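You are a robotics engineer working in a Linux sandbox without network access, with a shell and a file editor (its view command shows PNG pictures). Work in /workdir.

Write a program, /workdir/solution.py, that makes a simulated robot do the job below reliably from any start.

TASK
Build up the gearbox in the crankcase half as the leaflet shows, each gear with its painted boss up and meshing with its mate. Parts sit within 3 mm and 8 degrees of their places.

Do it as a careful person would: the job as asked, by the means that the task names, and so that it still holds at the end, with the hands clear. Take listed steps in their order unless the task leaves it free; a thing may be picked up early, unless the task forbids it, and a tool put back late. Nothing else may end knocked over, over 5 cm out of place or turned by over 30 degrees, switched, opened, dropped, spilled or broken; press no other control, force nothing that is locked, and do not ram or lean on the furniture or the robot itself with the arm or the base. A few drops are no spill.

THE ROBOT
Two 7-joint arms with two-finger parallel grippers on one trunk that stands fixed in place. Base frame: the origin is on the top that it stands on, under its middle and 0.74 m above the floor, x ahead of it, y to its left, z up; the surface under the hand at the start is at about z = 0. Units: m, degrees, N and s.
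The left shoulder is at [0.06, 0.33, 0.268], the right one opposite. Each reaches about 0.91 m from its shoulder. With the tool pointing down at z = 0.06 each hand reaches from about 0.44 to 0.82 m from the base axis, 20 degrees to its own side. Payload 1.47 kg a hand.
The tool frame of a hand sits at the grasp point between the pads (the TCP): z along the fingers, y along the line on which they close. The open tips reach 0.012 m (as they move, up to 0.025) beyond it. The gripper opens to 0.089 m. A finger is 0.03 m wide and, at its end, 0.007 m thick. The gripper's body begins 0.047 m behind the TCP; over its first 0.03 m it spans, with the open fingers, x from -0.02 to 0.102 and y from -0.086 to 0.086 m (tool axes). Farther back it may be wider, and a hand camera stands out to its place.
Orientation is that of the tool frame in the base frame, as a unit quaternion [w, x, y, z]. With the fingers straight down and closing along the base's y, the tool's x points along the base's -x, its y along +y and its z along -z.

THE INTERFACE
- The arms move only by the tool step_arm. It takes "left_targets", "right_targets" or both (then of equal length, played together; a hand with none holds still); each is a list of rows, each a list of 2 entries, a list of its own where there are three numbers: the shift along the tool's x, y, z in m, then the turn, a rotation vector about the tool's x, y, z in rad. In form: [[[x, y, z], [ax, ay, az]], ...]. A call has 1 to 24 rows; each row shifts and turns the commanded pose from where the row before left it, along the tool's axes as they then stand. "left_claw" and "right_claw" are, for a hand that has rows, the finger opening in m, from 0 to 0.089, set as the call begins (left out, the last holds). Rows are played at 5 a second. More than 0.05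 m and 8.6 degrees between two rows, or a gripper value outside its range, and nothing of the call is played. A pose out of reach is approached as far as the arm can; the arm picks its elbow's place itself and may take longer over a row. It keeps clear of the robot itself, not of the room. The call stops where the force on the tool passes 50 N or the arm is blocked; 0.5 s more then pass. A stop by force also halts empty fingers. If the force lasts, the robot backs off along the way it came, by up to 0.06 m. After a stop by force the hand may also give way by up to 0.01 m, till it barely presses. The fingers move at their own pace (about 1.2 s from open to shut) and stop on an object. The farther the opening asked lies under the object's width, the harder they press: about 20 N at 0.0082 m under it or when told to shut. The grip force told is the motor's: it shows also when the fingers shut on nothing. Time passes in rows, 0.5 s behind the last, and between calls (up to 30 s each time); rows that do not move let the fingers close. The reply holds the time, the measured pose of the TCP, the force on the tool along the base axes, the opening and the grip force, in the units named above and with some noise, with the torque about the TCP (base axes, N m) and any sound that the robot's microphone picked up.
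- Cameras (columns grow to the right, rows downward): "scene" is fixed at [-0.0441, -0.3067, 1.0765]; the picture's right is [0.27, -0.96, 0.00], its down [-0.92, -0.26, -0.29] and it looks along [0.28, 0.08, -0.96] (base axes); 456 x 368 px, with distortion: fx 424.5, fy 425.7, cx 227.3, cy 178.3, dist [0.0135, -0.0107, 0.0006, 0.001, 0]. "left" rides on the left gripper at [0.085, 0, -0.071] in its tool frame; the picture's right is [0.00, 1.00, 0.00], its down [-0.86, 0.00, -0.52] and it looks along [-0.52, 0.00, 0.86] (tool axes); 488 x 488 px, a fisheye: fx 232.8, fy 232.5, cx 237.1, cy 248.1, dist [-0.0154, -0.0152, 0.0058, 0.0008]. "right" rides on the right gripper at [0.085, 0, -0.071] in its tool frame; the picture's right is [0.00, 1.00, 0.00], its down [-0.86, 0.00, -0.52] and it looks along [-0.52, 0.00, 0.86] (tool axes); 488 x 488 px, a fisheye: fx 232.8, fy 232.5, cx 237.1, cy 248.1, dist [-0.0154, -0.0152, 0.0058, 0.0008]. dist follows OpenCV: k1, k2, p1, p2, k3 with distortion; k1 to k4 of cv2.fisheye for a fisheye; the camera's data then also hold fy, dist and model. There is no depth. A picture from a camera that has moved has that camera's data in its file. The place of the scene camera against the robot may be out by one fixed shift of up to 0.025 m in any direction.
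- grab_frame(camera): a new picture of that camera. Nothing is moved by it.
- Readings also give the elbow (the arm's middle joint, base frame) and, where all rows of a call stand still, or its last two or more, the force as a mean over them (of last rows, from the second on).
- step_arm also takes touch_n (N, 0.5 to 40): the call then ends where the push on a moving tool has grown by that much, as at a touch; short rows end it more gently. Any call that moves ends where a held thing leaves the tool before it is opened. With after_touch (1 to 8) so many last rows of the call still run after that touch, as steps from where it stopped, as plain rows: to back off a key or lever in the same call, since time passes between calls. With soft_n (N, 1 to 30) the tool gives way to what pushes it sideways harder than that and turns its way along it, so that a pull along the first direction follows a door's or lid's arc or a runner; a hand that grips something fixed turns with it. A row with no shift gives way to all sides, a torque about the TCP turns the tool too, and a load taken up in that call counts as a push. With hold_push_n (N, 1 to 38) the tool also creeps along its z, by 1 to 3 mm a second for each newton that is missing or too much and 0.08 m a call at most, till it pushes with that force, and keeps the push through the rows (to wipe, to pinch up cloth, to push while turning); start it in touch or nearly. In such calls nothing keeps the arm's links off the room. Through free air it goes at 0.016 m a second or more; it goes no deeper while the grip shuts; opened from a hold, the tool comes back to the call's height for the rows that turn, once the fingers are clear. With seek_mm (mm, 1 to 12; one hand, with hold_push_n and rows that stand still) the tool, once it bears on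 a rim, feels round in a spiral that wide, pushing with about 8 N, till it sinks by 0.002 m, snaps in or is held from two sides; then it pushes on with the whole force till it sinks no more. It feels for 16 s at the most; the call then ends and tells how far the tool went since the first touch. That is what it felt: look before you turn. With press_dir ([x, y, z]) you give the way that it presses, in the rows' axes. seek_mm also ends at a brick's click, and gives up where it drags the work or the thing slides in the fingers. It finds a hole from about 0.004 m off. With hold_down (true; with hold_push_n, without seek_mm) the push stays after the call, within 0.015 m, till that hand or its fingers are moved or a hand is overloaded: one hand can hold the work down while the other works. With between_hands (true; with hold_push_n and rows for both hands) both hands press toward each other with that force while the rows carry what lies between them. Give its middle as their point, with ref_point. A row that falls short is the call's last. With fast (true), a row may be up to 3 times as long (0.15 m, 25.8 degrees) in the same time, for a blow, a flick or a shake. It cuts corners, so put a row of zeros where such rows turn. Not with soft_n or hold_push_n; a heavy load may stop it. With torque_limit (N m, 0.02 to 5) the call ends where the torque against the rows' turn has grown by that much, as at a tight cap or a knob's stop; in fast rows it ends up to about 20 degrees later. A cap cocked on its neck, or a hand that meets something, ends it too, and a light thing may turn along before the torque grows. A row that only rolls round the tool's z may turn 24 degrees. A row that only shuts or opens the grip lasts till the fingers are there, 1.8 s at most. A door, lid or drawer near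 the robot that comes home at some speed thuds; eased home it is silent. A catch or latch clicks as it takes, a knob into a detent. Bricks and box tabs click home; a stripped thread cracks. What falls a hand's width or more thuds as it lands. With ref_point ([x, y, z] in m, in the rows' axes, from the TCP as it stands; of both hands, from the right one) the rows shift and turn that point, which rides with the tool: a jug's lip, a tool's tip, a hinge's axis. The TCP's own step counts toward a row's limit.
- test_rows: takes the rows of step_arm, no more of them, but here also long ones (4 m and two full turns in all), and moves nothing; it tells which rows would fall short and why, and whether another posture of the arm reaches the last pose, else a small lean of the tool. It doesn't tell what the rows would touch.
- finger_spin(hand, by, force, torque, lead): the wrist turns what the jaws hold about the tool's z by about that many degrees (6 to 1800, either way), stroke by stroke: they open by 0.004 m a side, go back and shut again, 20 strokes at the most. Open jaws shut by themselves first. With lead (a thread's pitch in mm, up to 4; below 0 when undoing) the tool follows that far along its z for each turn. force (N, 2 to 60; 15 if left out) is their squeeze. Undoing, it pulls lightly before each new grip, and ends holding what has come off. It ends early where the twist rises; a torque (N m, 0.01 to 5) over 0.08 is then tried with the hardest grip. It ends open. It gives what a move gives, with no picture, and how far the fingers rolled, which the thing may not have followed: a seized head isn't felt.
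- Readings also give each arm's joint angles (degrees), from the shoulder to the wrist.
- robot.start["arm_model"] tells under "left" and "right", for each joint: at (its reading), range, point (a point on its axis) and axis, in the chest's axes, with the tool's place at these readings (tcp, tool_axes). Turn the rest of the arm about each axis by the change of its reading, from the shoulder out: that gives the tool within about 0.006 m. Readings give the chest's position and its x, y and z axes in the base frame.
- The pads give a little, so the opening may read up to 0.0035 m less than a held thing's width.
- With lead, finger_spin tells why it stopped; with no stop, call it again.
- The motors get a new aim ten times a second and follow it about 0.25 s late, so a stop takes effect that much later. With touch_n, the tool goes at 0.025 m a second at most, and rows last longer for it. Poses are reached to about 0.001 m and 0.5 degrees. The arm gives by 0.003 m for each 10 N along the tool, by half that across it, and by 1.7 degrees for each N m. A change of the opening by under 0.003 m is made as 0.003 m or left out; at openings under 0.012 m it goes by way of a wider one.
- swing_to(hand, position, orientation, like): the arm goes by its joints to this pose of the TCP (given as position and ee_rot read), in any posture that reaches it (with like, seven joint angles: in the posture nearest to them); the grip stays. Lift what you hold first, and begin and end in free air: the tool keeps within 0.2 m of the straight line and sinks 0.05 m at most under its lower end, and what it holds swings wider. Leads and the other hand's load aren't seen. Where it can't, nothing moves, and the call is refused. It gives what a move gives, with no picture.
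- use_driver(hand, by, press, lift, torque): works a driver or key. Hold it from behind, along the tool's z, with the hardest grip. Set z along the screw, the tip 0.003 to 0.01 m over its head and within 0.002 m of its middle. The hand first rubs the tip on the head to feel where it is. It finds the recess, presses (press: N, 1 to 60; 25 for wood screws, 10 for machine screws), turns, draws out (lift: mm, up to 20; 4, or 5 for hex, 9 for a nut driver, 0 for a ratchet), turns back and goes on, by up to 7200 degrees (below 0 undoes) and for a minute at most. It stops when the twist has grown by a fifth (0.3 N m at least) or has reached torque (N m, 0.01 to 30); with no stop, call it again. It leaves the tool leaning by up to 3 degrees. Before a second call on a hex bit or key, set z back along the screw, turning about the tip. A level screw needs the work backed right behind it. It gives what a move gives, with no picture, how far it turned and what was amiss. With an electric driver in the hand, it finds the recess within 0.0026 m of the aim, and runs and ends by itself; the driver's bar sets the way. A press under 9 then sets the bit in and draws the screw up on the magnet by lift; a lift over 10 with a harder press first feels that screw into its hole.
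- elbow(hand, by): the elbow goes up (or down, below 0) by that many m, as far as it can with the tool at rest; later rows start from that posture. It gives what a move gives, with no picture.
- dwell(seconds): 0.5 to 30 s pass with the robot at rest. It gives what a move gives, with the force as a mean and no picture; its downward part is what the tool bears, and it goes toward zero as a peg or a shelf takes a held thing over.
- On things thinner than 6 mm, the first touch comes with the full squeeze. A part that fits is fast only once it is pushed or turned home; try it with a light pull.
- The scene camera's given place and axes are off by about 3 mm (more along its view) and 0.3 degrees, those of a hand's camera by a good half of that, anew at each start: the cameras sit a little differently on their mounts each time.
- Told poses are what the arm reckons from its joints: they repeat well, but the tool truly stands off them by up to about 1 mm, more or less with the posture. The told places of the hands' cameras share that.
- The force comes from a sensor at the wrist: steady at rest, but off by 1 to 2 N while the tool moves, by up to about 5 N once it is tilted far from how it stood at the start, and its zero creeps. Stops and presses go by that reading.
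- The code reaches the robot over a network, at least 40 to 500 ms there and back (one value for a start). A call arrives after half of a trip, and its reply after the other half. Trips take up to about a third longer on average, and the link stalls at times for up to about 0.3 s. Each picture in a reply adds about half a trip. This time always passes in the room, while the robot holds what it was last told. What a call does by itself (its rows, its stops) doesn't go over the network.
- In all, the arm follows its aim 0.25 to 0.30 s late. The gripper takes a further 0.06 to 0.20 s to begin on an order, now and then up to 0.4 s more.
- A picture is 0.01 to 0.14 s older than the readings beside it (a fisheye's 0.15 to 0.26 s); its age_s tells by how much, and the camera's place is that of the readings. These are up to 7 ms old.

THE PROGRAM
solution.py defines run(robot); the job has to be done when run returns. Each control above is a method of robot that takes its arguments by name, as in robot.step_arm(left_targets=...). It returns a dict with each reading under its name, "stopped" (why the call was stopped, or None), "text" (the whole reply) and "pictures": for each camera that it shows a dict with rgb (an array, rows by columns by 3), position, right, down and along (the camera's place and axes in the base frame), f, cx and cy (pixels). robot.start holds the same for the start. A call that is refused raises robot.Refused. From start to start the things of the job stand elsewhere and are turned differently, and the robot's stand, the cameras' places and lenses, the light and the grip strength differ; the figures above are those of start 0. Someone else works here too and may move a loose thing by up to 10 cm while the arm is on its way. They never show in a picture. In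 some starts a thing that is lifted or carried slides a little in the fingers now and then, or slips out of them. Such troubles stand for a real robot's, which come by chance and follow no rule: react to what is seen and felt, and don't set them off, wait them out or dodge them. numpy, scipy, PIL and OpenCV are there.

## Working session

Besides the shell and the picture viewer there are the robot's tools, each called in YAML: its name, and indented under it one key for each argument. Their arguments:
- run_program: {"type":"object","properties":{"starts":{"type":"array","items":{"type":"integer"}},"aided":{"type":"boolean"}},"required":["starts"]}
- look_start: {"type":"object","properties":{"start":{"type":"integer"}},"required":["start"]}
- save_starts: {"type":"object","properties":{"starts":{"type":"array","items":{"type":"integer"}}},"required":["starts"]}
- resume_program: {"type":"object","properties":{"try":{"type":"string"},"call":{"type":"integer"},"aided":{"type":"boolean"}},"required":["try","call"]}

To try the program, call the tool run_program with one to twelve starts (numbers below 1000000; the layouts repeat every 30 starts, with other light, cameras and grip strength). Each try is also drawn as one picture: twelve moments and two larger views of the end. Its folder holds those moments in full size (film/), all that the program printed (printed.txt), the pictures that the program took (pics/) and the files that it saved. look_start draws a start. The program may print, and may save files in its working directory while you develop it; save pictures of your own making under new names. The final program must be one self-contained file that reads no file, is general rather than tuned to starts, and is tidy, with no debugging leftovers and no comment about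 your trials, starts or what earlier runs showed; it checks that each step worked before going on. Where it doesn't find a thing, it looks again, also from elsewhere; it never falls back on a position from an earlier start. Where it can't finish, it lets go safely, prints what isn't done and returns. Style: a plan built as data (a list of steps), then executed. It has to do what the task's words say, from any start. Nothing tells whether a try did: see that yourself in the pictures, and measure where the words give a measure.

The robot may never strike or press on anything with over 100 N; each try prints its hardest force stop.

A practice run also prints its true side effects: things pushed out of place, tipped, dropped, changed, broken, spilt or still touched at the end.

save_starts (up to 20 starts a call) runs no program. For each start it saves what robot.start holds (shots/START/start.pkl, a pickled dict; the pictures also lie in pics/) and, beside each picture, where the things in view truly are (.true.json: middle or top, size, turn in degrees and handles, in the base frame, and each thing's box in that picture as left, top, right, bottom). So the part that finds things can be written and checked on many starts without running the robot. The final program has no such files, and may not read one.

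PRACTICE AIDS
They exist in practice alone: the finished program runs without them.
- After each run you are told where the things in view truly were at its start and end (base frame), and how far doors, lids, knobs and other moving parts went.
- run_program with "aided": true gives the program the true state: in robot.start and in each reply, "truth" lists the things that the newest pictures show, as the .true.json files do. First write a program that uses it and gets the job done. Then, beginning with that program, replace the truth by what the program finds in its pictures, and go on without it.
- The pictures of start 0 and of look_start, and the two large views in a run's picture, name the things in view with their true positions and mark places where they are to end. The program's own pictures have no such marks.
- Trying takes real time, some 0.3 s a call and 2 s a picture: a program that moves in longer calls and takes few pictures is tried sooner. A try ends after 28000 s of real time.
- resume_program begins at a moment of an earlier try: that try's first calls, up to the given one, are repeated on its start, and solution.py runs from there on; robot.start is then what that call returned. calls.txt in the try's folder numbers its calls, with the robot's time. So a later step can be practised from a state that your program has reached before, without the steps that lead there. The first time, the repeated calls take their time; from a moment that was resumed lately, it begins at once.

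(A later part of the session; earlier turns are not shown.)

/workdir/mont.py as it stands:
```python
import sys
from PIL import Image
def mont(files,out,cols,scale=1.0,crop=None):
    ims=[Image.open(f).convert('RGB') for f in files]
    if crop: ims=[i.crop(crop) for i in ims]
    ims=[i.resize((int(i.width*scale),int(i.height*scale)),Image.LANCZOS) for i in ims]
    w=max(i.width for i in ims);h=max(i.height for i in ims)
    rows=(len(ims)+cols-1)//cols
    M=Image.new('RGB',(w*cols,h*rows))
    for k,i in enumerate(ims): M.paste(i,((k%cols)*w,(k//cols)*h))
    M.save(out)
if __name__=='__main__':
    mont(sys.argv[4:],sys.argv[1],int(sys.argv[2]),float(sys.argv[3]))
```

```bash
cd /workdir; cat > truth.py <<'E'
import json,glob,numpy as np
def load(s):
    T={}
    for c in ['scene','left','right']:
        for t in json.load(open(f'/workdir/shots/{s}/pics/000_{c}.true.json'))['things']:
            T[(t['name'],tuple(t['centre']))]=t
    return list(T.values())
E
python3 - <<'E'
from truth import *
import pickle
short={'shaft bearing':'brg','main shaft':'MS','lay shaft':'LS','white marked lay gear':'wL','red marked main gear':'rM','red marked lay gear':'rL','yellow marked main gear':'yM','yellow marked lay gear':'yL','blue marked main gear':'bM','blue marked lay gear':'bL','thrust washer':'tw','shift drum':'drum','kick start spindle':'kick','oil strainer':'str'}
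rows={}
for s in range(30):
    T=load(s)
    st=[t for t in T if t['name']=='oil strainer'][0]
    o=np.array(st['centre'])
    d=pickle.load(open(f'shots/{s}/start.pkl','rb'))
    print(s,len(T),'strainer',st['centre'],st['yaw'],st['tilt'],d['left_position'],d['right_position'],d['left_joint angles'],d['right_joint angles'])
    cnt={}
    for t in T:
        n=short[t['name']];cnt[n]=cnt.get(n,0)+1
        c=np.array(t['centre']);c[:2]-=o[:2]
        rows.setdefault(n+str(cnt[n]),[]).append(f"{s}:({c[0]*1000:.0f},{c[1]*1000:.0f},{c[2]*1000:.0f})"+(f"T{t['tilt']}" if t['tilt'] else '')+('' if t['yaw']==-90 else '*'))
for k,v in rows.items(): print(k,' '.join(v));print()
E
```

```text
0 16 strainer [0.243, -0.48, 0.029] -90.0 0 [0.3895, -0.0432, 0.3083] [0.385, -0.4952, 0.3253] [44.4, 3.6, 4.4, 99.5, -0.3, 77.0, -131.2] [-62.3, -25.9, 28.1, 122.6, 12.0, 80.8, 141.4]
1 16 strainer [0.193, -0.23, 0.029] -90.0 0 [0.3899, 0.0361, 0.3199] [0.374, -0.2726, 0.3468] [32.5, -7.4, 8.5, 109.8, 1.1, 77.5, -139.3] [72.8, -46.0, -39.7, 123.9, -27.4, 94.1, -139.3]
2 16 strainer [0.243, -0.18, 0.029] -90.0 0 [0.4474, 0.1181, 0.2645] [0.4235, -0.1866, 0.2726] [26.8, -6.6, 1.7, 118.1, 0.2, 68.5, -151.5] [81.4, -28.2, -50.1, 125.7, -22.1, 74.4, -139.0]
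3 16 strainer [0.193, -0.23, 0.029] -90.0 0 [0.3894, 0.0407, 0.3098] [0.3874, -0.2536, 0.3183] [32.2, -8.1, 8.5, 112.2, 1.2, 75.8, -139.8] [73.7, -42.6, -42.3, 126.8, -27.2, 87.7, -138.9]
4 16 strainer [0.193, -0.28, 0.029] -90.0 0 [0.4985, 0.0128, 0.2957] [0.4242, -0.4746, 0.3426] [18.8, 13.0, 19.7, 90.5, -4.5, 77.3, -141.1] [-63.0, -21.0, 33.8, 115.0, 11.6, 82.8, 147.5]
5 16 strainer [0.193, -0.08, 0.029] -90.0 0 [0.3144, 0.2333, 0.3706] [0.3887, -0.0447, 0.3041] [64.0, -45.7, -25.2, 126.2, -17.9, 96.3, -136.3] [36.8, -8.5, 3.9, 113.6, 0.6, 74.8, -139.5]
6 16 strainer [0.193, -0.23, 0.029] -90.0 0 [0.4263, 0.1803, 0.2823] [0.4336, -0.1636, 0.2872] [39.0, -16.5, -14.9, 124.3, -4.4, 71.7, -153.9] [82.8, -22.5, -50.4, 120.6, -17.8, 75.0, -140.5]
7 16 strainer [0.193, -0.18, 0.029] -90.0 0 [0.4237, 0.2834, 0.2803] [0.4393, -0.1447, 0.2665] [29.8, -23.0, -19.2, 129.5, -7.7, 72.5, -165.7] [83.4, -17.5, -51.4, 121.3, -14.5, 70.5, -141.7]
8 16 strainer [0.243, -0.18, 0.029] -90.0 0 [0.3826, 0.0831, 0.3099] [0.3983, -0.2355, 0.3034] [47.6, -14.4, -9.0, 118.3, -2.3, 75.9, -140.6] [76.0, -39.3, -44.8, 127.1, -26.8, 83.8, -138.3]
9 16 strainer [0.243, -0.28, 0.029] -90.0 0 [0.4634, -0.0065, 0.3368] [0.436, -0.4698, 0.2778] [30.2, 9.5, 10.7, 87.7, -1.8, 82.9, -138.9] [-65.2, -19.7, 39.2, 123.8, 12.9, 72.1, 148.3]
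10 16 strainer [0.193, -0.23, 0.029] -90.0 0 [0.3167, 0.0489, 0.3706] [0.3196, -0.2263, 0.3705] [42.0, -18.4, 4.5, 112.1, 1.5, 86.3, -134.1] [59.3, -42.4, -22.9, 125.6, -15.3, 94.3, -139.2]
11 16 strainer [0.243, -0.28, 0.029] -90.0 0 [0.462, -0.0158, 0.3325] [0.3489, -0.304, 0.3507] [31.2, 10.6, 10.8, 86.9, -2.1, 82.7, -138.0] [73.0, -55.0, -37.9, 126.3, -31.0, 100.6, -137.3]
12 16 strainer [0.193, -0.23, 0.029] -90.0 0 [0.3898, 0.0381, 0.2795] [0.32, -0.2254, 0.3708] [31.7, -7.4, 9.3, 116.4, 1.2, 70.8, -139.6] [59.3, -42.4, -22.9, 125.6, -15.2, 94.3, -139.2]
13 16 strainer [0.243, -0.38, 0.029] -90.0 0 [0.3871, -0.0603, 0.3296] [0.3992, -0.3986, 0.2797] [45.1, 6.0, 5.3, 93.1, -0.5, 80.9, -129.6] [-59.2, -34.3, 38.0, 132.2, 20.9, 77.0, 148.7]
14 16 strainer [0.243, -0.23, 0.029] -90.0 0 [0.4522, 0.0981, 0.2827] [0.4044, -0.2245, 0.3034] [27.5, -4.3, 2.9, 112.7, 0.3, 71.7, -149.6] [77.4, -36.6, -45.8, 125.6, -25.3, 82.8, -138.2]
15 16 strainer [0.243, -0.18, 0.029] -90.0 0 [0.4229, 0.1875, 0.2723] [0.4355, -0.1561, 0.2651] [38.5, -17.5, -15.2, 126.9, -4.8, 70.1, -154.4] [83.2, -20.4, -51.6, 122.9, -16.8, 70.9, -140.9]
16 16 strainer [0.243, -0.28, 0.029] -90.0 0 [0.3775, 0.1048, 0.3266] [0.3685, -0.2805, 0.3142] [49.7, -17.9, -12.2, 118.5, -3.8, 79.1, -141.1] [70.9, -49.2, -40.8, 130.5, -29.7, 90.6, -138.8]
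17 16 strainer [0.243, -0.18, 0.029] -90.0 0 [0.3777, 0.1025, 0.3481] [0.3596, -0.1553, 0.3213] [49.4, -17.3, -11.5, 114.5, -3.4, 82.5, -141.3] [61.1, -28.8, -24.0, 126.0, -11.4, 80.8, -138.4]
18 16 strainer [0.193, -0.23, 0.029] -90.0 0 [0.4629, 0.002, 0.3004] [0.3605, -0.2903, 0.3562] [24.4, 8.1, 16.0, 95.6, -2.2, 76.4, -139.2] [73.3, -50.7, -38.6, 124.0, -29.2, 98.5, -138.2]
19 16 strainer [0.243, -0.18, 0.029] -90.0 0 [0.3542, 0.1673, 0.3543] [0.3781, -0.1027, 0.3301] [62.2, -30.7, -24.3, 121.7, -12.1, 86.9, -138.2] [47.5, -17.4, -10.1, 117.6, -3.0, 79.5, -141.5]
20 16 strainer [0.243, -0.28, 0.029] -90.0 0 [0.3787, 0.1016, 0.2985] [0.416, -0.3342, 0.3104] [49.5, -17.3, -12.0, 122.6, -3.7, 74.4, -141.0] [-58.6, -36.4, 43.5, 125.4, 24.3, 83.5, 155.7]
21 16 strainer [0.243, -0.28, 0.029] -90.0 0 [0.386, 0.0663, 0.2947] [0.339, -0.1962, 0.3487] [46.2, -11.7, -6.6, 118.3, -1.4, 73.3, -139.9] [62.5, -37.4, -25.2, 126.2, -15.0, 88.5, -137.6]
22 16 strainer [0.243, -0.13, 0.029] -90.0 0 [0.4139, 0.3321, 0.3705] [0.4622, -0.0265, 0.3068] [-61.9, -36.2, 42.0, 115.2, 23.3, 93.1, 155.5] [28.2, 4.8, 9.3, 98.3, -0.8, 77.0, -142.3]
23 16 strainer [0.243, -0.18, 0.029] -90.0 0 [0.4297, 0.173, 0.2856] [0.359, -0.1562, 0.3263] [39.2, -15.4, -14.4, 122.9, -4.1, 72.0, -153.5] [60.5, -28.8, -23.4, 125.3, -11.1, 81.6, -138.6]
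24 16 strainer [0.243, -0.08, 0.029] -90.0 0 [0.3547, 0.2973, 0.3654] [0.4631, -0.0028, 0.325] [69.5, -49.9, -36.4, 123.3, -27.4, 99.3, -140.7] [30.5, 8.1, 9.5, 91.3, -1.4, 80.7, -139.8]
25 16 strainer [0.243, -0.23, 0.029] -90.0 0 [0.3835, 0.0788, 0.3227] [0.2759, -0.6668, 0.262] [39.8, -13.5, -1.7, 115.5, -0.4, 78.0, -141.8] [-82.5, -15.9, 22.7, 126.5, 6.6, 68.3, 117.1]
26 16 strainer [0.243, -0.38, 0.029] -90.0 0 [0.463, -0.0072, 0.3123] [0.3696, -0.5227, 0.3147] [30.6, 9.2, 10.2, 92.1, -1.5, 78.9, -138.9] [-58.9, -24.2, 21.9, 124.4, 9.1, 78.5, 139.4]
27 16 strainer [0.243, -0.28, 0.029] -90.0 0 [0.463, 0.003, 0.3369] [0.4987, -0.4252, 0.3127] [26.7, 8.2, 13.6, 89.4, -1.9, 82.6, -139.5] [-56.3, -8.1, 41.1, 109.5, 5.5, 76.6, 163.3]
28 16 strainer [0.193, -0.23, 0.029] -90.0 0 [0.3868, 0.0625, 0.2811] [0.3999, -0.2329, 0.3351] [39.8, -10.8, -0.5, 119.7, -0.1, 71.0, -140.6] [77.0, -38.0, -43.5, 121.5, -25.0, 88.1, -138.9]Traceback (most recent call last):
  File "<stdin>", line 13, in <module>
KeyError: 'hollow dowel'
```

```bash
cd /workdir; python3 - <<'E'
from truth import *
import pickle
short={'shaft bearing':'brg','main shaft':'MS','lay shaft':'LS','white marked lay gear':'wL','red marked main gear':'rM','red marked lay gear':'rL','yellow marked main gear':'yM','yellow marked lay gear':'yL','blue marked main gear':'bM','blue marked lay gear':'bL','thrust washer':'tw','shift drum':'drum','kick start spindle':'kick','oil strainer':'str'}
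rows={}
for s in range(30):
    T=load(s)
    st=[t for t in T if t['name']=='oil strainer'][0]
    o=np.array(st['centre'])
    if s>=28: print(s,len(T),st)
    cnt={}
    for t in T:
        n=short.get(t['name'],t['name']);cnt[n]=cnt.get(n,0)+1
        if t['name'] not in short: print(s,t)
        c=np.array(t['centre']);c[:2]-=o[:2]
        rows.setdefault(n+str(cnt[n]),[]).append(f"{s}:({c[0]*1000:.0f},{c[1]*1000:.0f},{c[2]*1000:.0f})"+(f"T{t['tilt']}" if t['tilt'] else '')+('' if t['yaw']==-90 else '*'))
for k,v in rows.items(): print(k,' '.join(v));print()
E
```

```text
28 16 {'name': 'oil strainer', 'centre': [0.193, -0.23, 0.029], 'size': [0.044, 0.005, 0.034], 'yaw': -90.0, 'tilt': 0, 'foot_top_z': [0.012, 0.046], 'box': [223, 48, 254, 55]}
28 {'name': 'hollow dowel', 'centre': [0.146, -0.212, 0.022], 'size': [0.01, 0.01, 0.02], 'yaw': 11.0, 'tilt': 0, 'foot_top_z': [0.012, 0.032], 'box': [247, 26, 254, 35]}
29 16 {'name': 'oil strainer', 'centre': [0.243, -0.28, 0.029], 'size': [0.044, 0.005, 0.034], 'yaw': -90.0, 'tilt': 0, 'foot_top_z': [0.012, 0.046], 'box': [230, 104, 257, 109]}
brg1 0:(-151,505,6)* 1:(-108,175,6)* 2:(-47,162,18)* 3:(-103,233,6)* 4:(-27,299,18)* 5:(-52,279,18)* 6:(24,580,18)* 7:(10,563,18)* 8:(1,235,18)* 9:(-95,208,6)* 10:(-68,141,12)T26* 11:(-140,234,6)* 12:(-99,140,6)* 13:(-131,532,6)* 14:(-14,332,18)* 15:(-99,395,6)* 16:(-95,488,6)* 17:(-43,134,18)* 18:(-3,140,18)* 19:(-118,412,6)* 20:(-68,510,12)T25* 21:(16,553,18)* 22:(-54,412,18)* 23:(-121,223,6)* 24:(-7,536,18)* 25:(-11,255,18)* 26:(-153,519,6)* 27:(-41,182,18)* 28:(-32,279,18)* 29:(-108,312,6)*

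brg2 0:(42,556,18)* 1:(-24,281,18)* 2:(-2,513,18)* 3:(-31,216,18)* 4:(54,613,18)* 5:(-30,567,18)* 6:(-13,198,18)* 7:(-7,321,18)* 8:(-165,375,6)* 9:(-3,401,18)* 10:(17,541,18)* 11:(-12,287,18)* 12:(-27,432,18)* 13:(-40,228,18)* 14:(-39,410,18)* 15:(-44,312,18)* 16:(-45,552,18)* 17:(-14,579,18)* 18:(-140,160,6)* 19:(-129,195,6)* 20:(-64,254,13)T31* 21:(-141,487,6)* 22:(4,554,18)* 23:(-169,339,6)* 24:(-23,433,18)* 25:(-112,288,6)* 26:(-121,312,6)* 27:(-26,401,18)* 29:(-33,442,18)*

MS1 0:(218,415,65) 1:(218,415,65) 2:(155,561,64)* 3:(253,579,64)* 4:(268,560,52)* 5:(246,520,64)* 6:(269,466,52)* 7:(172,497,64)* 8:(218,415,65) 9:(218,415,65) 10:(218,415,65) 11:(59,535,64)* 12:(273,484,52)* 13:(185,405,64)* 14:(251,405,64)* 15:(218,415,65) 16:(218,415,65) 17:(218,415,65) 18:(274,511,52)* 19:(140,431,64)* 20:(124,429,64)* 21:(285,404,50)T49* 22:(177,508,64)* 23:(165,547,64)* 24:(218,415,65) 25:(127,435,64)* 26:(188,512,64)* 27:(73,561,64)* 28:(103,488,64)* 29:(142,399,64)*

LS1 0:(218,465,65) 1:(218,465,65) 2:(219,465,65) 3:(218,465,65) 4:(218,465,65) 5:(219,465,65) 6:(218,465,65) 7:(218,465,65) 8:(219,465,65) 9:(218,465,65) 10:(218,465,65) 11:(218,465,65) 12:(218,465,65) 13:(218,465,65) 14:(218,465,65) 15:(219,465,65) 16:(218,465,65) 17:(219,465,65) 18:(218,465,65) 19:(219,465,65) 20:(218,465,65) 21:(218,465,65) 22:(219,465,65) 23:(219,465,65) 24:(219,465,65) 25:(218,465,65) 26:(218,465,65) 27:(218,465,65) 28:(218,465,65) 29:(219,465,65)

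wL1 0:(205,0,20) 1:(205,0,20) 2:(203,21,20)* 3:(205,0,20) 4:(205,0,20) 5:(205,0,20) 6:(205,0,20) 7:(223,4,20)* 8:(225,-6,20)* 9:(199,-14,20)* 10:(205,0,20) 11:(214,20,20)* 12:(212,25,20)* 13:(205,0,20) 14:(205,0,20) 15:(205,0,20) 16:(215,2,20)* 17:(205,0,20) 18:(211,12,20)* 19:(205,0,20) 20:(205,0,20) 21:(231,-14,20)* 22:(212,22,20)* 23:(193,-4,20)* 24:(205,0,20) 25:(205,0,20) 26:(204,28,20)* 27:(221,15,20)* 28:(199,-18,20)* 29:(205,0,20)

rM1 0:(115,434,20)* 1:(136,450,20)* 2:(182,400,20)* 3:(274,522,8)* 4:(180,427,20)* 5:(140,415,20) 6:(153,431,20)* 7:(174,402,20)* 8:(108,409,20)* 9:(140,415,20) 10:(107,420,20)* 11:(157,416,20)* 12:(58,532,20)* 13:(140,415,20) 14:(171,403,20)* 15:(153,417,20)* 16:(271,580,14)T23* 17:(269,488,14)T25* 18:(140,415,20) 19:(82,580,20)* 20:(270,573,14)T24* 21:(269,507,14)T25* 22:(101,482,20)* 23:(140,415,20) 24:(140,415,20) 25:(272,565,8)* 26:(152,416,20)* 27:(166,436,20)* 28:(160,465,20)* 29:(272,506,14)T23*

rL1 0:(231,-148,20)* 1:(215,-132,20)* 2:(268,-123,16)T18* 3:(250,-93,20)* 4:(248,-126,20)* 5:(267,-112,17)T18* 6:(205,-95,20) 7:(107,-132,20)* 8:(243,-111,20)* 9:(205,-95,20) 10:(224,-85,20)* 11:(253,-95,20)* 12:(242,-144,20)* 13:(245,-124,20)* 14:(205,-137,20)* 15:(220,-148,20)* 16:(258,-102,19)T25* 17:(195,-128,20)* 18:(262,-88,18)T21* 19:(190,-131,20)* 20:(242,-108,20)* 21:(205,-95,20) 22:(195,-108,20)* 23:(205,-95,20) 24:(182,-122,20)* 25:(192,-131,20)* 26:(263,-132,17)T20* 27:(213,-128,20)* 28:(240,-110,20)* 29:(245,-135,20)*

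yM1 0:(115,500,20)* 1:(273,522,14)T20* 2:(136,485,20)* 3:(152,557,20)* 4:(140,490,20)* 5:(159,499,20)* 6:(140,490,20) 7:(109,471,20)* 8:(75,579,20)* 9:(140,490,20) 10:(140,490,20) 11:(140,490,20) 12:(140,490,20) 13:(123,484,20)* 14:(156,483,20)* 15:(162,475,20)* 16:(142,512,20)* 17:(125,488,20)* 18:(161,472,20)* 19:(261,509,18)T36* 20:(275,500,14)T19* 21:(170,434,20)* 22:(72,542,20)* 23:(117,490,20)* 24:(140,490,20) 25:(121,499,20)* 26:(140,490,20) 27:(140,490,20) 28:(73,565,20)* 29:(161,486,20)*

yL1 0:(108,15,20)* 1:(115,0,20) 2:(104,-6,20)* 3:(115,0,20) 4:(115,0,20) 5:(124,-22,20)* 6:(116,23,20)* 7:(115,0,20) 8:(103,9,20)* 9:(112,-29,20)* 10:(121,43,20)* 11:(115,0,20) 12:(115,0,20) 13:(101,17,20)* 14:(116,23,20)* 15:(60,44,20)* 16:(115,0,20) 17:(119,32,20)* 18:(114,-26,20)* 19:(125,38,20)* 20:(115,0,20) 21:(115,0,20) 22:(60,41,20)* 23:(102,-23,20)* 24:(115,0,20) 25:(115,0,20) 26:(119,36,20)* 27:(108,20,20) 28:(98,-10,20)* 29:(115,0,20)

bM1 0:(140,565,20) 1:(156,551,20)* 2:(68,574,20)* 3:(61,577,20)* 4:(140,565,20) 5:(165,584,20)* 6:(160,575,20)* 7:(140,565,20) 8:(161,506,20)* 9:(113,565,20)* 10:(140,565,20) 11:(149,580,20)* 12:(126,568,20)* 13:(94,572,20)* 14:(132,584,20)* 15:(140,565,20) 16:(107,579,20)* 17:(274,579,15)T17* 18:(134,554,20)* 19:(140,565,20) 20:(155,578,20)* 21:(140,565,20) 22:(140,565,20) 23:(87,582,20)* 24:(88,565,20)* 25:(140,565,20) 26:(92,557,20)* 27:(140,565,20) 28:(150,563,20)* 29:(87,584,20)*

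bL1 0:(128,-100,20)* 1:(136,-71,20)* 2:(171,-126,20)* 3:(95,-118,20)* 4:(115,-95,20) 5:(111,-116,20)* 6:(138,-106,20)* 7:(94,-63,20)* 8:(100,-80,20)* 9:(94,-147,20)* 10:(114,-136,20)* 11:(141,-129,20)* 12:(90,-132,20)* 13:(115,-95,20) 14:(123,-69,20)* 15:(92,-87,20)* 16:(104,-83,20)* 17:(89,-117,20)* 18:(101,-127,20)* 19:(97,-42,20)* 20:(145,-66,20)* 21:(90,-147,20)* 22:(111,-52,20)* 23:(115,-95,20) 24:(90,-72,20)* 25:(272,-104,14)T19* 26:(115,-95,20) 27:(130,-147,20)* 28:(140,-108,20)* 29:(159,-89,20)*

tw1 0:(55,420,21) 1:(55,420,21) 2:(55,420,21) 3:(55,420,21) 4:(55,420,21) 5:(55,420,21) 6:(55,420,21) 7:(55,420,21) 8:(55,420,21) 9:(55,420,21) 10:(55,420,21) 11:(55,420,21) 12:(55,420,21) 13:(55,420,21) 14:(55,420,21) 15:(55,420,21) 16:(55,420,21) 17:(55,420,21) 18:(55,420,21) 19:(55,420,21) 20:(55,420,21) 21:(55,420,21) 22:(55,420,21) 23:(55,420,21) 24:(55,420,21) 25:(55,420,21) 26:(55,420,21) 27:(55,420,21) 28:(55,420,21) 29:(55,420,21)

tw2 0:(55,480,21) 1:(55,480,21) 2:(55,480,21) 3:(55,480,21) 4:(55,481,21)* 5:(55,480,21) 6:(55,483,21) 7:(55,480,21) 8:(55,480,21) 9:(55,480,21) 10:(55,480,21) 11:(55,480,21) 12:(55,480,21) 13:(55,480,21) 14:(55,480,21) 15:(55,480,21) 16:(55,480,21) 17:(55,480,21) 18:(55,480,21) 19:(55,480,21) 20:(55,480,21) 21:(55,480,21) 22:(55,480,21) 23:(55,480,21) 24:(55,480,21) 25:(55,480,21) 26:(55,480,21) 27:(55,480,21) 28:(55,480,21) 29:(55,480,21)

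drum1 0:(263,521,46)* 1:(80,444,58)* 2:(78,426,58)* 3:(105,438,58)* 4:(128,457,29)T90* 5:(58,549,58)* 6:(272,519,46)* 7:(71,549,58)* 8:(74,489,58)* 9:(268,494,46)* 10:(267,505,46)* 11:(80,478,58)* 12:(95,414,58)* 13:(275,561,46)* 14:(80,475,58)* 15:(270,476,46)* 16:(84,474,58)* 17:(147,584,58)* 18:(98,485,58)* 19:(267,582,46)* 20:(172,409,58)* 21:(78,553,58)* 22:(88,406,58)* 23:(268,472,46)* 24:(262,469,46)* 25:(59,523,58)* 26:(269,569,46)* 27:(271,479,46)* 28:(267,578,46)* 29:(69,440,58)*

kick1 0:(218,568,62) 1:(218,568,62) 2:(146,542,26)T90* 3:(92,513,56)* 4:(218,568,62) 5:(90,429,56)* 6:(56,461,64)* 7:(118,400,26)T89* 8:(263,556,44)* 9:(139,563,32)T74* 10:(80,489,56)* 11:(274,545,44)* 12:(218,568,62) 13:(164,568,56)* 14:(269,505,44)* 15:(68,546,56)* 16:(336,514,14)T90* 17:(86,401,56)* 18:(218,568,62) 19:(73,456,56)* 20:(60,528,56)* 21:(218,568,62) 22:(272,485,44)* 23:(340,544,14)T90* 24:(78,476,56)* 25:(270,497,44)* 26:(218,568,62) 27:(275,543,44)* 28:(251,514,56)* 29:(144,583,26)T89*

str1 0:(0,0,29) 1:(0,0,29) 2:(0,0,29) 3:(0,0,29) 4:(0,0,29) 5:(0,0,29) 6:(0,0,29) 7:(0,0,29) 8:(0,0,29) 9:(0,0,29) 10:(0,0,29) 11:(0,0,29) 12:(0,0,29) 13:(0,0,29) 14:(0,0,29) 15:(0,0,29) 16:(0,0,29) 17:(0,0,29) 18:(0,0,29) 19:(0,0,29) 20:(0,0,29) 21:(0,0,29) 22:(0,0,29) 23:(0,0,29) 24:(0,0,29) 25:(0,0,29) 26:(0,0,29) 27:(0,0,29) 28:(0,0,29) 29:(0,0,29)

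hollow dowel1 28:(-47,18,22)*
```

```bash
cd /workdir; python3 mont.py v/a.png 2 2.0 shots/4/pics/000_left.png shots/4/pics/000_scene.png shots/9/pics/000_left.png shots/9/pics/000_scene.png
```

```text
(no output)
```

View /workdir/v/a.png

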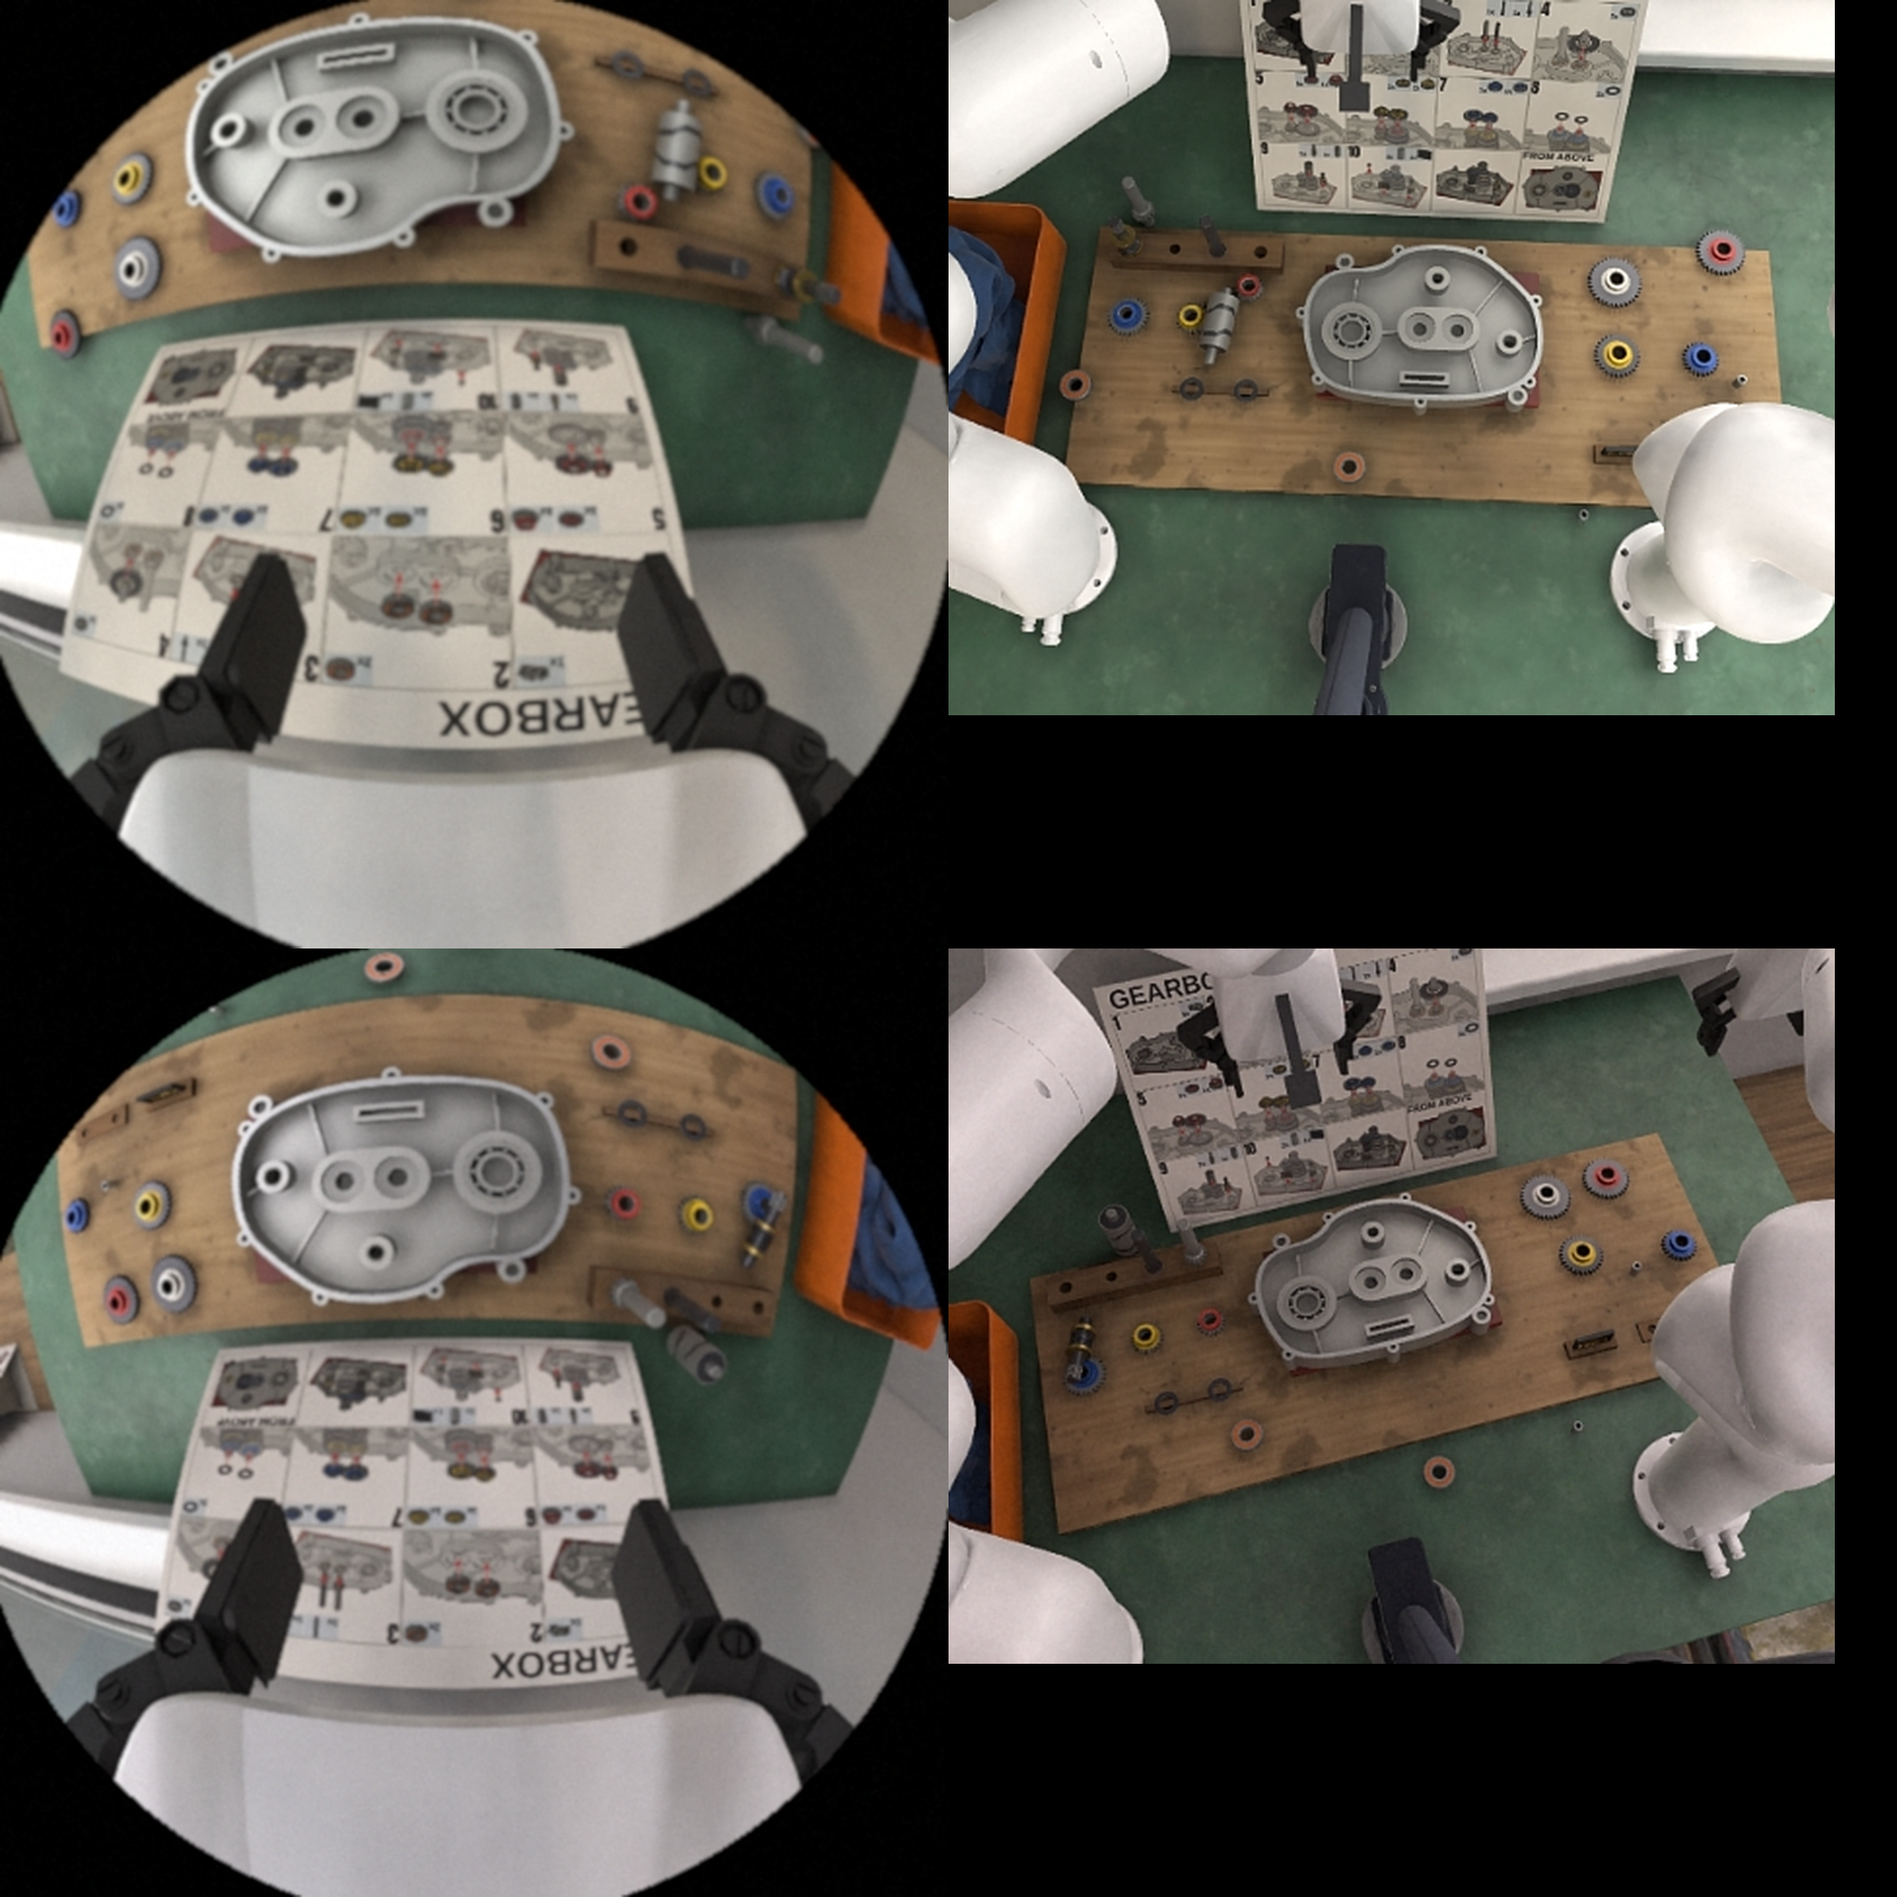

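```bash
cd /workdir; cat > cam.py <<'E'
import numpy as np, cv2, pickle, json
from PIL import Image
class Cam:
    def __init__(s,p):
        s.rgb=np.asarray(p['rgb']) if 'rgb' in p else None
        s.pos=np.array(p['position'],float)
        R=np.array([p['right'],p['down'],p['along']],float).T
        u,_,vt=np.linalg.svd(R); s.R=u@vt
        s.fx=p['f'];s.fy=p.get('fy',p['f']);s.cx=p['cx'];s.cy=p['cy']
        s.d=np.array(p['dist'],float);s.fish=p['model']=='fisheye'
    def project(s,P):
        P=np.asarray(P,float);q=(P-s.pos)@s.R
        x,y,z=q[...,0],q[...,1],q[...,2]
        if s.fish:
            r=np.hypot(x,y)+1e-12;t=np.arctan2(r,z);t2=t*t;d=s.d
            k=t*(1+t2*(d[0]+t2*(d[1]+t2*(d[2]+t2*d[3]))))/r
            u,v=x*k,y*k
        else:
            a,b=x/z,y/z;r2=a*a+b*b;k1,k2,p1,p2,k3=s.d
            k=1+r2*(k1+r2*(k2+r2*k3))
            u=a*k+2*p1*a*b+p2*(r2+2*a*a);v=b*k+p1*(r2+2*b*b)+2*p2*a*b
        return np.stack([s.cx+s.fx*u,s.cy+s.fy*v],-1)
    def ray(s,uv):
        uv=np.asarray(uv,float);a=(uv[...,0]-s.cx)/s.fx;b=(uv[...,1]-s.cy)/s.fy
        if s.fish:
            r=np.hypot(a,b)+1e-12;t=r.copy();d=s.d
            for _ in range(8):
                t2=t*t;t=r/(1+t2*(d[0]+t2*(d[1]+t2*(d[2]+t2*d[3]))))
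            q=np.stack([a/r*np.sin(t),b/r*np.sin(t),np.cos(t)],-1)
        else:
            k1,k2,p1,p2,k3=s.d;x,y=a.copy(),b.copy()
            for _ in range(8):
                r2=x*x+y*y;k=1+r2*(k1+r2*(k2+r2*k3))
                x=(a-2*p1*x*y-p2*(r2+2*x*x))/k;y=(b-p1*(r2+2*y*y)-2*p2*x*y)/k
            q=np.stack([x,y,np.ones_like(x)],-1);q/=np.linalg.norm(q,axis=-1,keepdims=True)
        return q@s.R.T
    def at_z(s,uv,z):
        r=s.ray(uv);return s.pos+r*((z-s.pos[2])/r[...,2])[...,None]
    def plane(s,o,ex,ey,w,h,interp=cv2.INTER_CUBIC):
        i,j=np.meshgrid(np.arange(w),np.arange(h))
        P=np.asarray(o)+i[...,None]*np.asarray(ex)+j[...,None]*np.asarray(ey)
        uv=s.project(P).astype(np.float32)
        return cv2.remap(s.rgb,uv[...,0],uv[...,1],interp)
def tri(obs):
    A=np.zeros((3,3));b=np.zeros(3)
    for c,uv in obs:
        r=c.ray(np.array(uv,float));M=np.eye(3)-np.outer(r,r);A+=M;b+=M@c.pos
    return np.linalg.solve(A,b)
def start(s):
    d=pickle.load(open(f'/workdir/shots/{s}/start.pkl','rb'))
    return {k:Cam(v) for k,v in d['pictures'].items()}
def loadpic(path):
    p=json.load(open(path[:-4]+'.json'));p['rgb']=np.array(Image.open(path).convert('RGB'));return Cam(p)
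E
python3 - <<'E'
from cam import *
c=start(9);k=1952/1932/2
L=lambda x,y:(c['left'],(x*k-.25,y*k-488-.25))
S=lambda x,y:(c['scene'],(x*k-488-.25,y*k-488-.25))
print(tri([L(644,1367),S(1194,1254)]),tri([L(224,1372),S(1525,1177)]))
print('G of GEARBOX..X', 'panel5/1 line', tri([L(684,1540),S(1153,1115)]))
print('drum top',tri([L(727,1393),S(1135,1239)]))
print('crank',tri([L(507,1195),S(1331,1327)]),tri([L(383,1275),S(1398,1254)]),tri([L(277,1197),S(1484,1292)]),tri([L(521,1293),S(1303,1264)]))
E
```

```text
[ 0.52644347  0.17130814 -0.02740025] [ 0.5221705  -0.26652626 -0.01776942]
G of GEARBOX..X panel5/1 line [0.59923716 0.16071116 0.15860277]
drum top [0.51318075 0.22285961 0.0607426 ]
crank [0.36658889 0.02545732 0.0006787 ] [ 0.43461249 -0.07660832  0.01261308] [ 0.35359506 -0.159644    0.02967456] [0.45472649 0.03926847 0.00336204]
```

```bash
cd /workdir; cat > devlib.py <<'E'
import numpy as np, pickle, time
from scipy.spatial.transform import Rotation as Rot
DOWN=np.diag([-1.,1.,-1.])
def Rz(a): return Rot.from_euler('z',a,degrees=True).as_matrix()
def Ry(a): return Rot.from_euler('y',a,degrees=True).as_matrix()
def Rx(a): return Rot.from_euler('x',a,degrees=True).as_matrix()
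class Dev:
    def __init__(s,robot):
        s.r=robot;s.last=robot.start;s.n=0
    def pose(s,h):
        q=s.last[h+'_ee_rot']
        return np.array(s.last[h+'_position'],float),Rot.from_quat([q[1],q[2],q[3],q[0]]).as_matrix()
    def rows(s,h,p,R,step=0.04,turn=8.0):
        p0,R0=s.pose(h)
        if R is None: R=R0
        rv=Rot.from_matrix(R0.T@R).as_rotvec()
        n=max(1,int(np.ceil(np.linalg.norm(p-p0)/step)),int(np.ceil(np.degrees(np.linalg.norm(rv))/turn)))
        out=[];Rk=R0
        for k in range(n):
            out.append([(Rk.T@(p-p0)/n).tolist(),(rv/n).tolist()]);Rk=Rk@Rot.from_rotvec(rv/n).as_matrix()
        return out
    def move(s,h,p,R=None,claw=None,step=0.04,**kw):
        rows=s.rows(h,np.array(p,float),R,step)
        for i in range(0,len(rows),24):
            a={h+'_targets':rows[i:i+24]}
            if claw is not None:a[h+'_claw']=claw
            s.last=s.r.step_arm(**a,**kw)
            if s.last['stopped']: print('STOP',s.last['stopped']);break
        return s.last
    def snap(s,h,tag=''):
        r=s.r.grab_frame(camera=h)
        p=r['pictures'][h]
        pickle.dump(dict(pic=p,truth=r.get('truth'),state={k:v for k,v in s.last.items() if k!='pictures'}),open(f'snap_{s.n:03d}_{h}_{tag}.pkl','wb'));s.n+=1
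        return r
E
cat devlib.py > solution.py; cat >> solution.py <<'E'
def run(robot):
    d=Dev(robot)
    print(robot.start.get('truth'))
    t=time.time()
    r=d.move('right',[0.38,-0.35,0.33],DOWN)
    print(time.time()-t,r['text'],r.keys(),r['pictures'].keys())
    for y in (0.12,-0.03,-0.18):
        for z,x in ((0.30,0.50),(0.22,0.47),(0.16,0.44)):
            r=d.move('left',[x,y,z],Ry(-30)@DOWN)
            print(r['left_position'],r['left_ee_rot'],r['left_joint angles'],r['time_s'])
            r=d.snap('left')
    print(r['text'],r.keys())
E
```

```text
(no output)
```

run_program:
  starts: [9]
  aided: true

```text
start 9: the program ran to its end; ended at 15 s after 19 calls; force stops 0; side effects: none; picture: runs/004_start9/film.png
truly, at the start (base frame, m): shaft bearing middle [0.148, -0.072, 0.006], turned -60.0 degrees; shaft bearing middle [0.24, 0.121, 0.018], turned 149.0 degrees; main shaft middle [0.461, 0.135, 0.065], turned -90.0 degrees; lay shaft middle [0.461, 0.185, 0.065], turned -90.0 degrees; white marked lay gear middle [0.442, -0.294, 0.02], turned 103.0 degrees; red marked main gear middle [0.383, 0.135, 0.02], turned -90.0 degrees; red marked lay gear middle [0.448, -0.375, 0.02], turned -90.0 degrees; yellow marked main gear middle [0.383, 0.21, 0.02], turned -90.0 degrees; yellow marked lay gear middle [0.355, -0.309, 0.02], turned 175.0 degrees; blue marked main gear middle [0.356, 0.285, 0.02], turned 152.0 degrees; blue marked lay gear middle [0.337, -0.427, 0.02], turned 53.0 degrees; thrust washer middle [0.298, 0.14, 0.021], turned -90.0 degrees; thrust washer middle [0.298, 0.2, 0.021], turned -90.0 degrees; shift drum middle [0.511, 0.214, 0.046], turned -143.0 degrees; kick start spindle middle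 [0.382, 0.283, 0.032], turned 54.0 degrees; oil strainer middle [0.243, -0.28, 0.029], turned -90.0 degrees
truly, at the end (base frame, m): shaft bearing middle [0.148, -0.072, 0.006], turned -60.0 degrees; shaft bearing middle [0.24, 0.121, 0.018], turned 149.0 degrees; main shaft middle [0.461, 0.135, 0.065], turned -90.0 degrees; lay shaft middle [0.461, 0.185, 0.065], turned -90.0 degrees; white marked lay gear middle [0.442, -0.294, 0.02], turned 103.0 degrees; red marked main gear middle [0.383, 0.135, 0.02], turned -90.0 degrees; red marked lay gear middle [0.448, -0.375, 0.02], turned -90.0 degrees; yellow marked main gear middle [0.383, 0.21, 0.02], turned -90.0 degrees; yellow marked lay gear middle [0.355, -0.309, 0.02], turned 175.0 degrees; blue marked main gear middle [0.356, 0.285, 0.02], turned 152.0 degrees; blue marked lay gear middle [0.337, -0.427, 0.02], turned 53.0 degrees; thrust washer middle [0.298, 0.14, 0.021], turned -90.0 degrees; thrust washer middle [0.298, 0.2, 0.021], turned -90.0 degrees; shift drum middle [0.511, 0.214, 0.046], turned -143.0 degrees; kick start spindle middle [0.382, 0.283, 0.032], turned 54.0 degrees; oil strainer middle [0.243, -0.28, 0.029], turned -90.0 degrees
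283, 0.032], 'size': [0.028, 0.028, 0.088], 'yaw': 54.0, 'tilt': 74, 'foot_top_z': [0.002, 0.063]}, {'name': 'oil strainer', 'centre': [0.243, -0.28, 0.029], 'size': [0.044, 0.005, 0.034], 'yaw': -90.0, 'tilt': 0, 'foot_top_z': [0.012, 0.046]}]
0.5029940605163574 time_s: 1.4
left_position: [0.4634, -0.0065, 0.3367]
left_ee_rot: [0.0, -0.001, 1.0, -0.001]
left_contact_force: [0.0, 0.2, -0.1]
left_moment: [-0.03, 0.01, 0.0]
left_finger_gap: 0.0888
left_finger_force: 0.0
left_joint angles: [30.2, 9.5, 10.7, 87.7, -1.8, 82.9, -138.9]
left_elbow: [0.141, 0.271, 0.5482]
right_position: [0.3796, -0.3499, 0.3296]
right_ee_rot: [0.002, 0.0, 1.0, -0.002]
right_contact_force: [0.1, 0.5, 0.0]
right_moment: [-0.06, 0.02, 0.0]
right_finger_gap: 0.0888
right_finger_force: 0.1
right_joint angles: [-54.2, -41.0, 35.1, 127.7, 22.1, 87.7, 152.8]
right_elbow: [-0.009, -0.1831, 0.517]
right joints allow a turn about the tool's z of: [80.0, -360.0]
chest position: [0.0001, 0.0, 0.2681]
chest axes: [[1.0, 0.0, 0.0], [0.0, 1.0, 0.0], [0.0, 0.0, 1.0]] dict_keys(['stopped', 'text', 'time_s', 'left_position', 'left_ee_rot', 'left_contact_force', 'left_moment', 'left_finger_gap', 'left_finger_force', 'left_joint angles', 'left_elbow', 'right_position', 'right_ee_rot', 'right_contact_force', 'right_moment', 'right_finger_gap', 'right_finger_force', 'right_joint angles', 'right_elbow', "right joints allow a turn about the tool's z of", 'chest position', 'chest axes', 'truth', 'pictures']) dict_keys([])
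[0.5003, 0.1194, 0.3009] [0.259, -0.001, 0.966, -0.001] [23.5, -16.2, 6.2, 131.6, -20.0, 39.6, -137.4] 2.8
[0.47, 0.1204, 0.219] [0.259, 0.002, 0.966, -0.001] [21.4, -15.6, 8.8, 144.3, -27.4, 27.4, -127.9] 4.2
[0.4393, 0.121, 0.1607] [0.259, -0.002, 0.966, 0.001] [17.1, -13.6, 13.8, 151.9, -38.7, 19.4, -114.2] 5.4
[0.5001, -0.0306, 0.2993] [0.257, 0.002, 0.966, 0.0] [25.6, 2.6, 20.6, 110.7, -29.4, 49.1, -118.2] 7.3
[0.4706, -0.0302, 0.22] [0.26, 0.002, 0.965, -0.001] [26.5, 3.4, 20.9, 122.3, -37.9, 39.2, -106.4] 8.7
[0.4396, -0.0304, 0.16] [0.26, -0.003, 0.966, 0.001] [28.3, 6.0, 21.1, 128.6, -47.2, 34.4, -93.7] 9.8
[0.5008, -0.18, 0.2985] [0.255, 0.001, 0.967, 0.001] [38.7, 28.6, 24.9, 76.4, -40.8, 66.3, -107.5] 11.8
[0.4705, -0.1802, 0.2203] [0.261, 0.0, 0.965, 0.001] [39.5, 27.4, 23.8, 90.4, -45.5, 56.4, -97.1] 13.3
[0.4396, -0.1805, 0.1603] [0.261, 0.0, 0.965, -0.001] [41.5, 28.5, 22.6, 97.9, -50.2, 50.7, -88.2] 14.4
taken dict_keys(['stopped', 'text', 'taken', 'truth', 'pictures'])
```

```bash
cd /workdir; ls runs/004_start9 runs/004_start9/*/; cat runs/004_start9/calls.txt | head -5; python3 - <<'E'
from cam import *
import glob
fs=sorted(glob.glob('runs/004_start9/**/snap*.pkl',recursive=True))
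ims=[pickle.load(open(f,'rb'))['pic']['rgb'][::-1,::-1] for f in fs]
M=np.vstack([np.hstack([ims[3*j+i] for j in range(3)]) for i in range(3)])
Image.fromarray(M).save('v/a.png')
E
```

```text
runs/004_start9:
calls.txt
film
film.png
pics
printed.txt
snap_000_left_.pkl
snap_001_left_.pkl
snap_002_left_.pkl
snap_003_left_.pkl
snap_004_left_.pkl
snap_005_left_.pkl
snap_006_left_.pkl
snap_007_left_.pkl
snap_008_left_.pkl
solution.py

runs/004_start9/film/:
00_0s.png
01_0s.png
02_5s.png
03_5s.png
04_5s.png
05_5s.png
06_12s.png
07_12s.png
08_12s.png
09_12s.png
10_15s.png
11_15s.png

runs/004_start9/pics/:
000_left.json
000_left.png
000_right.json
000_right.png
000_scene.json
000_scene.png
003_left.json
003_left.png
005_left.json
005_left.png
008_left.json
008_left.png
010_left.json
010_left.png
012_left.json
012_left.png
014_left.json
014_left.png
017_left.json
017_left.png
019_left.json
019_left.png
021_left.json
021_left.png
1 1.4 s step_arm
2 2.8 s step_arm
3 2.9 s grab_frame
4 4.2 s step_arm
5 4.3 s grab_frame
```

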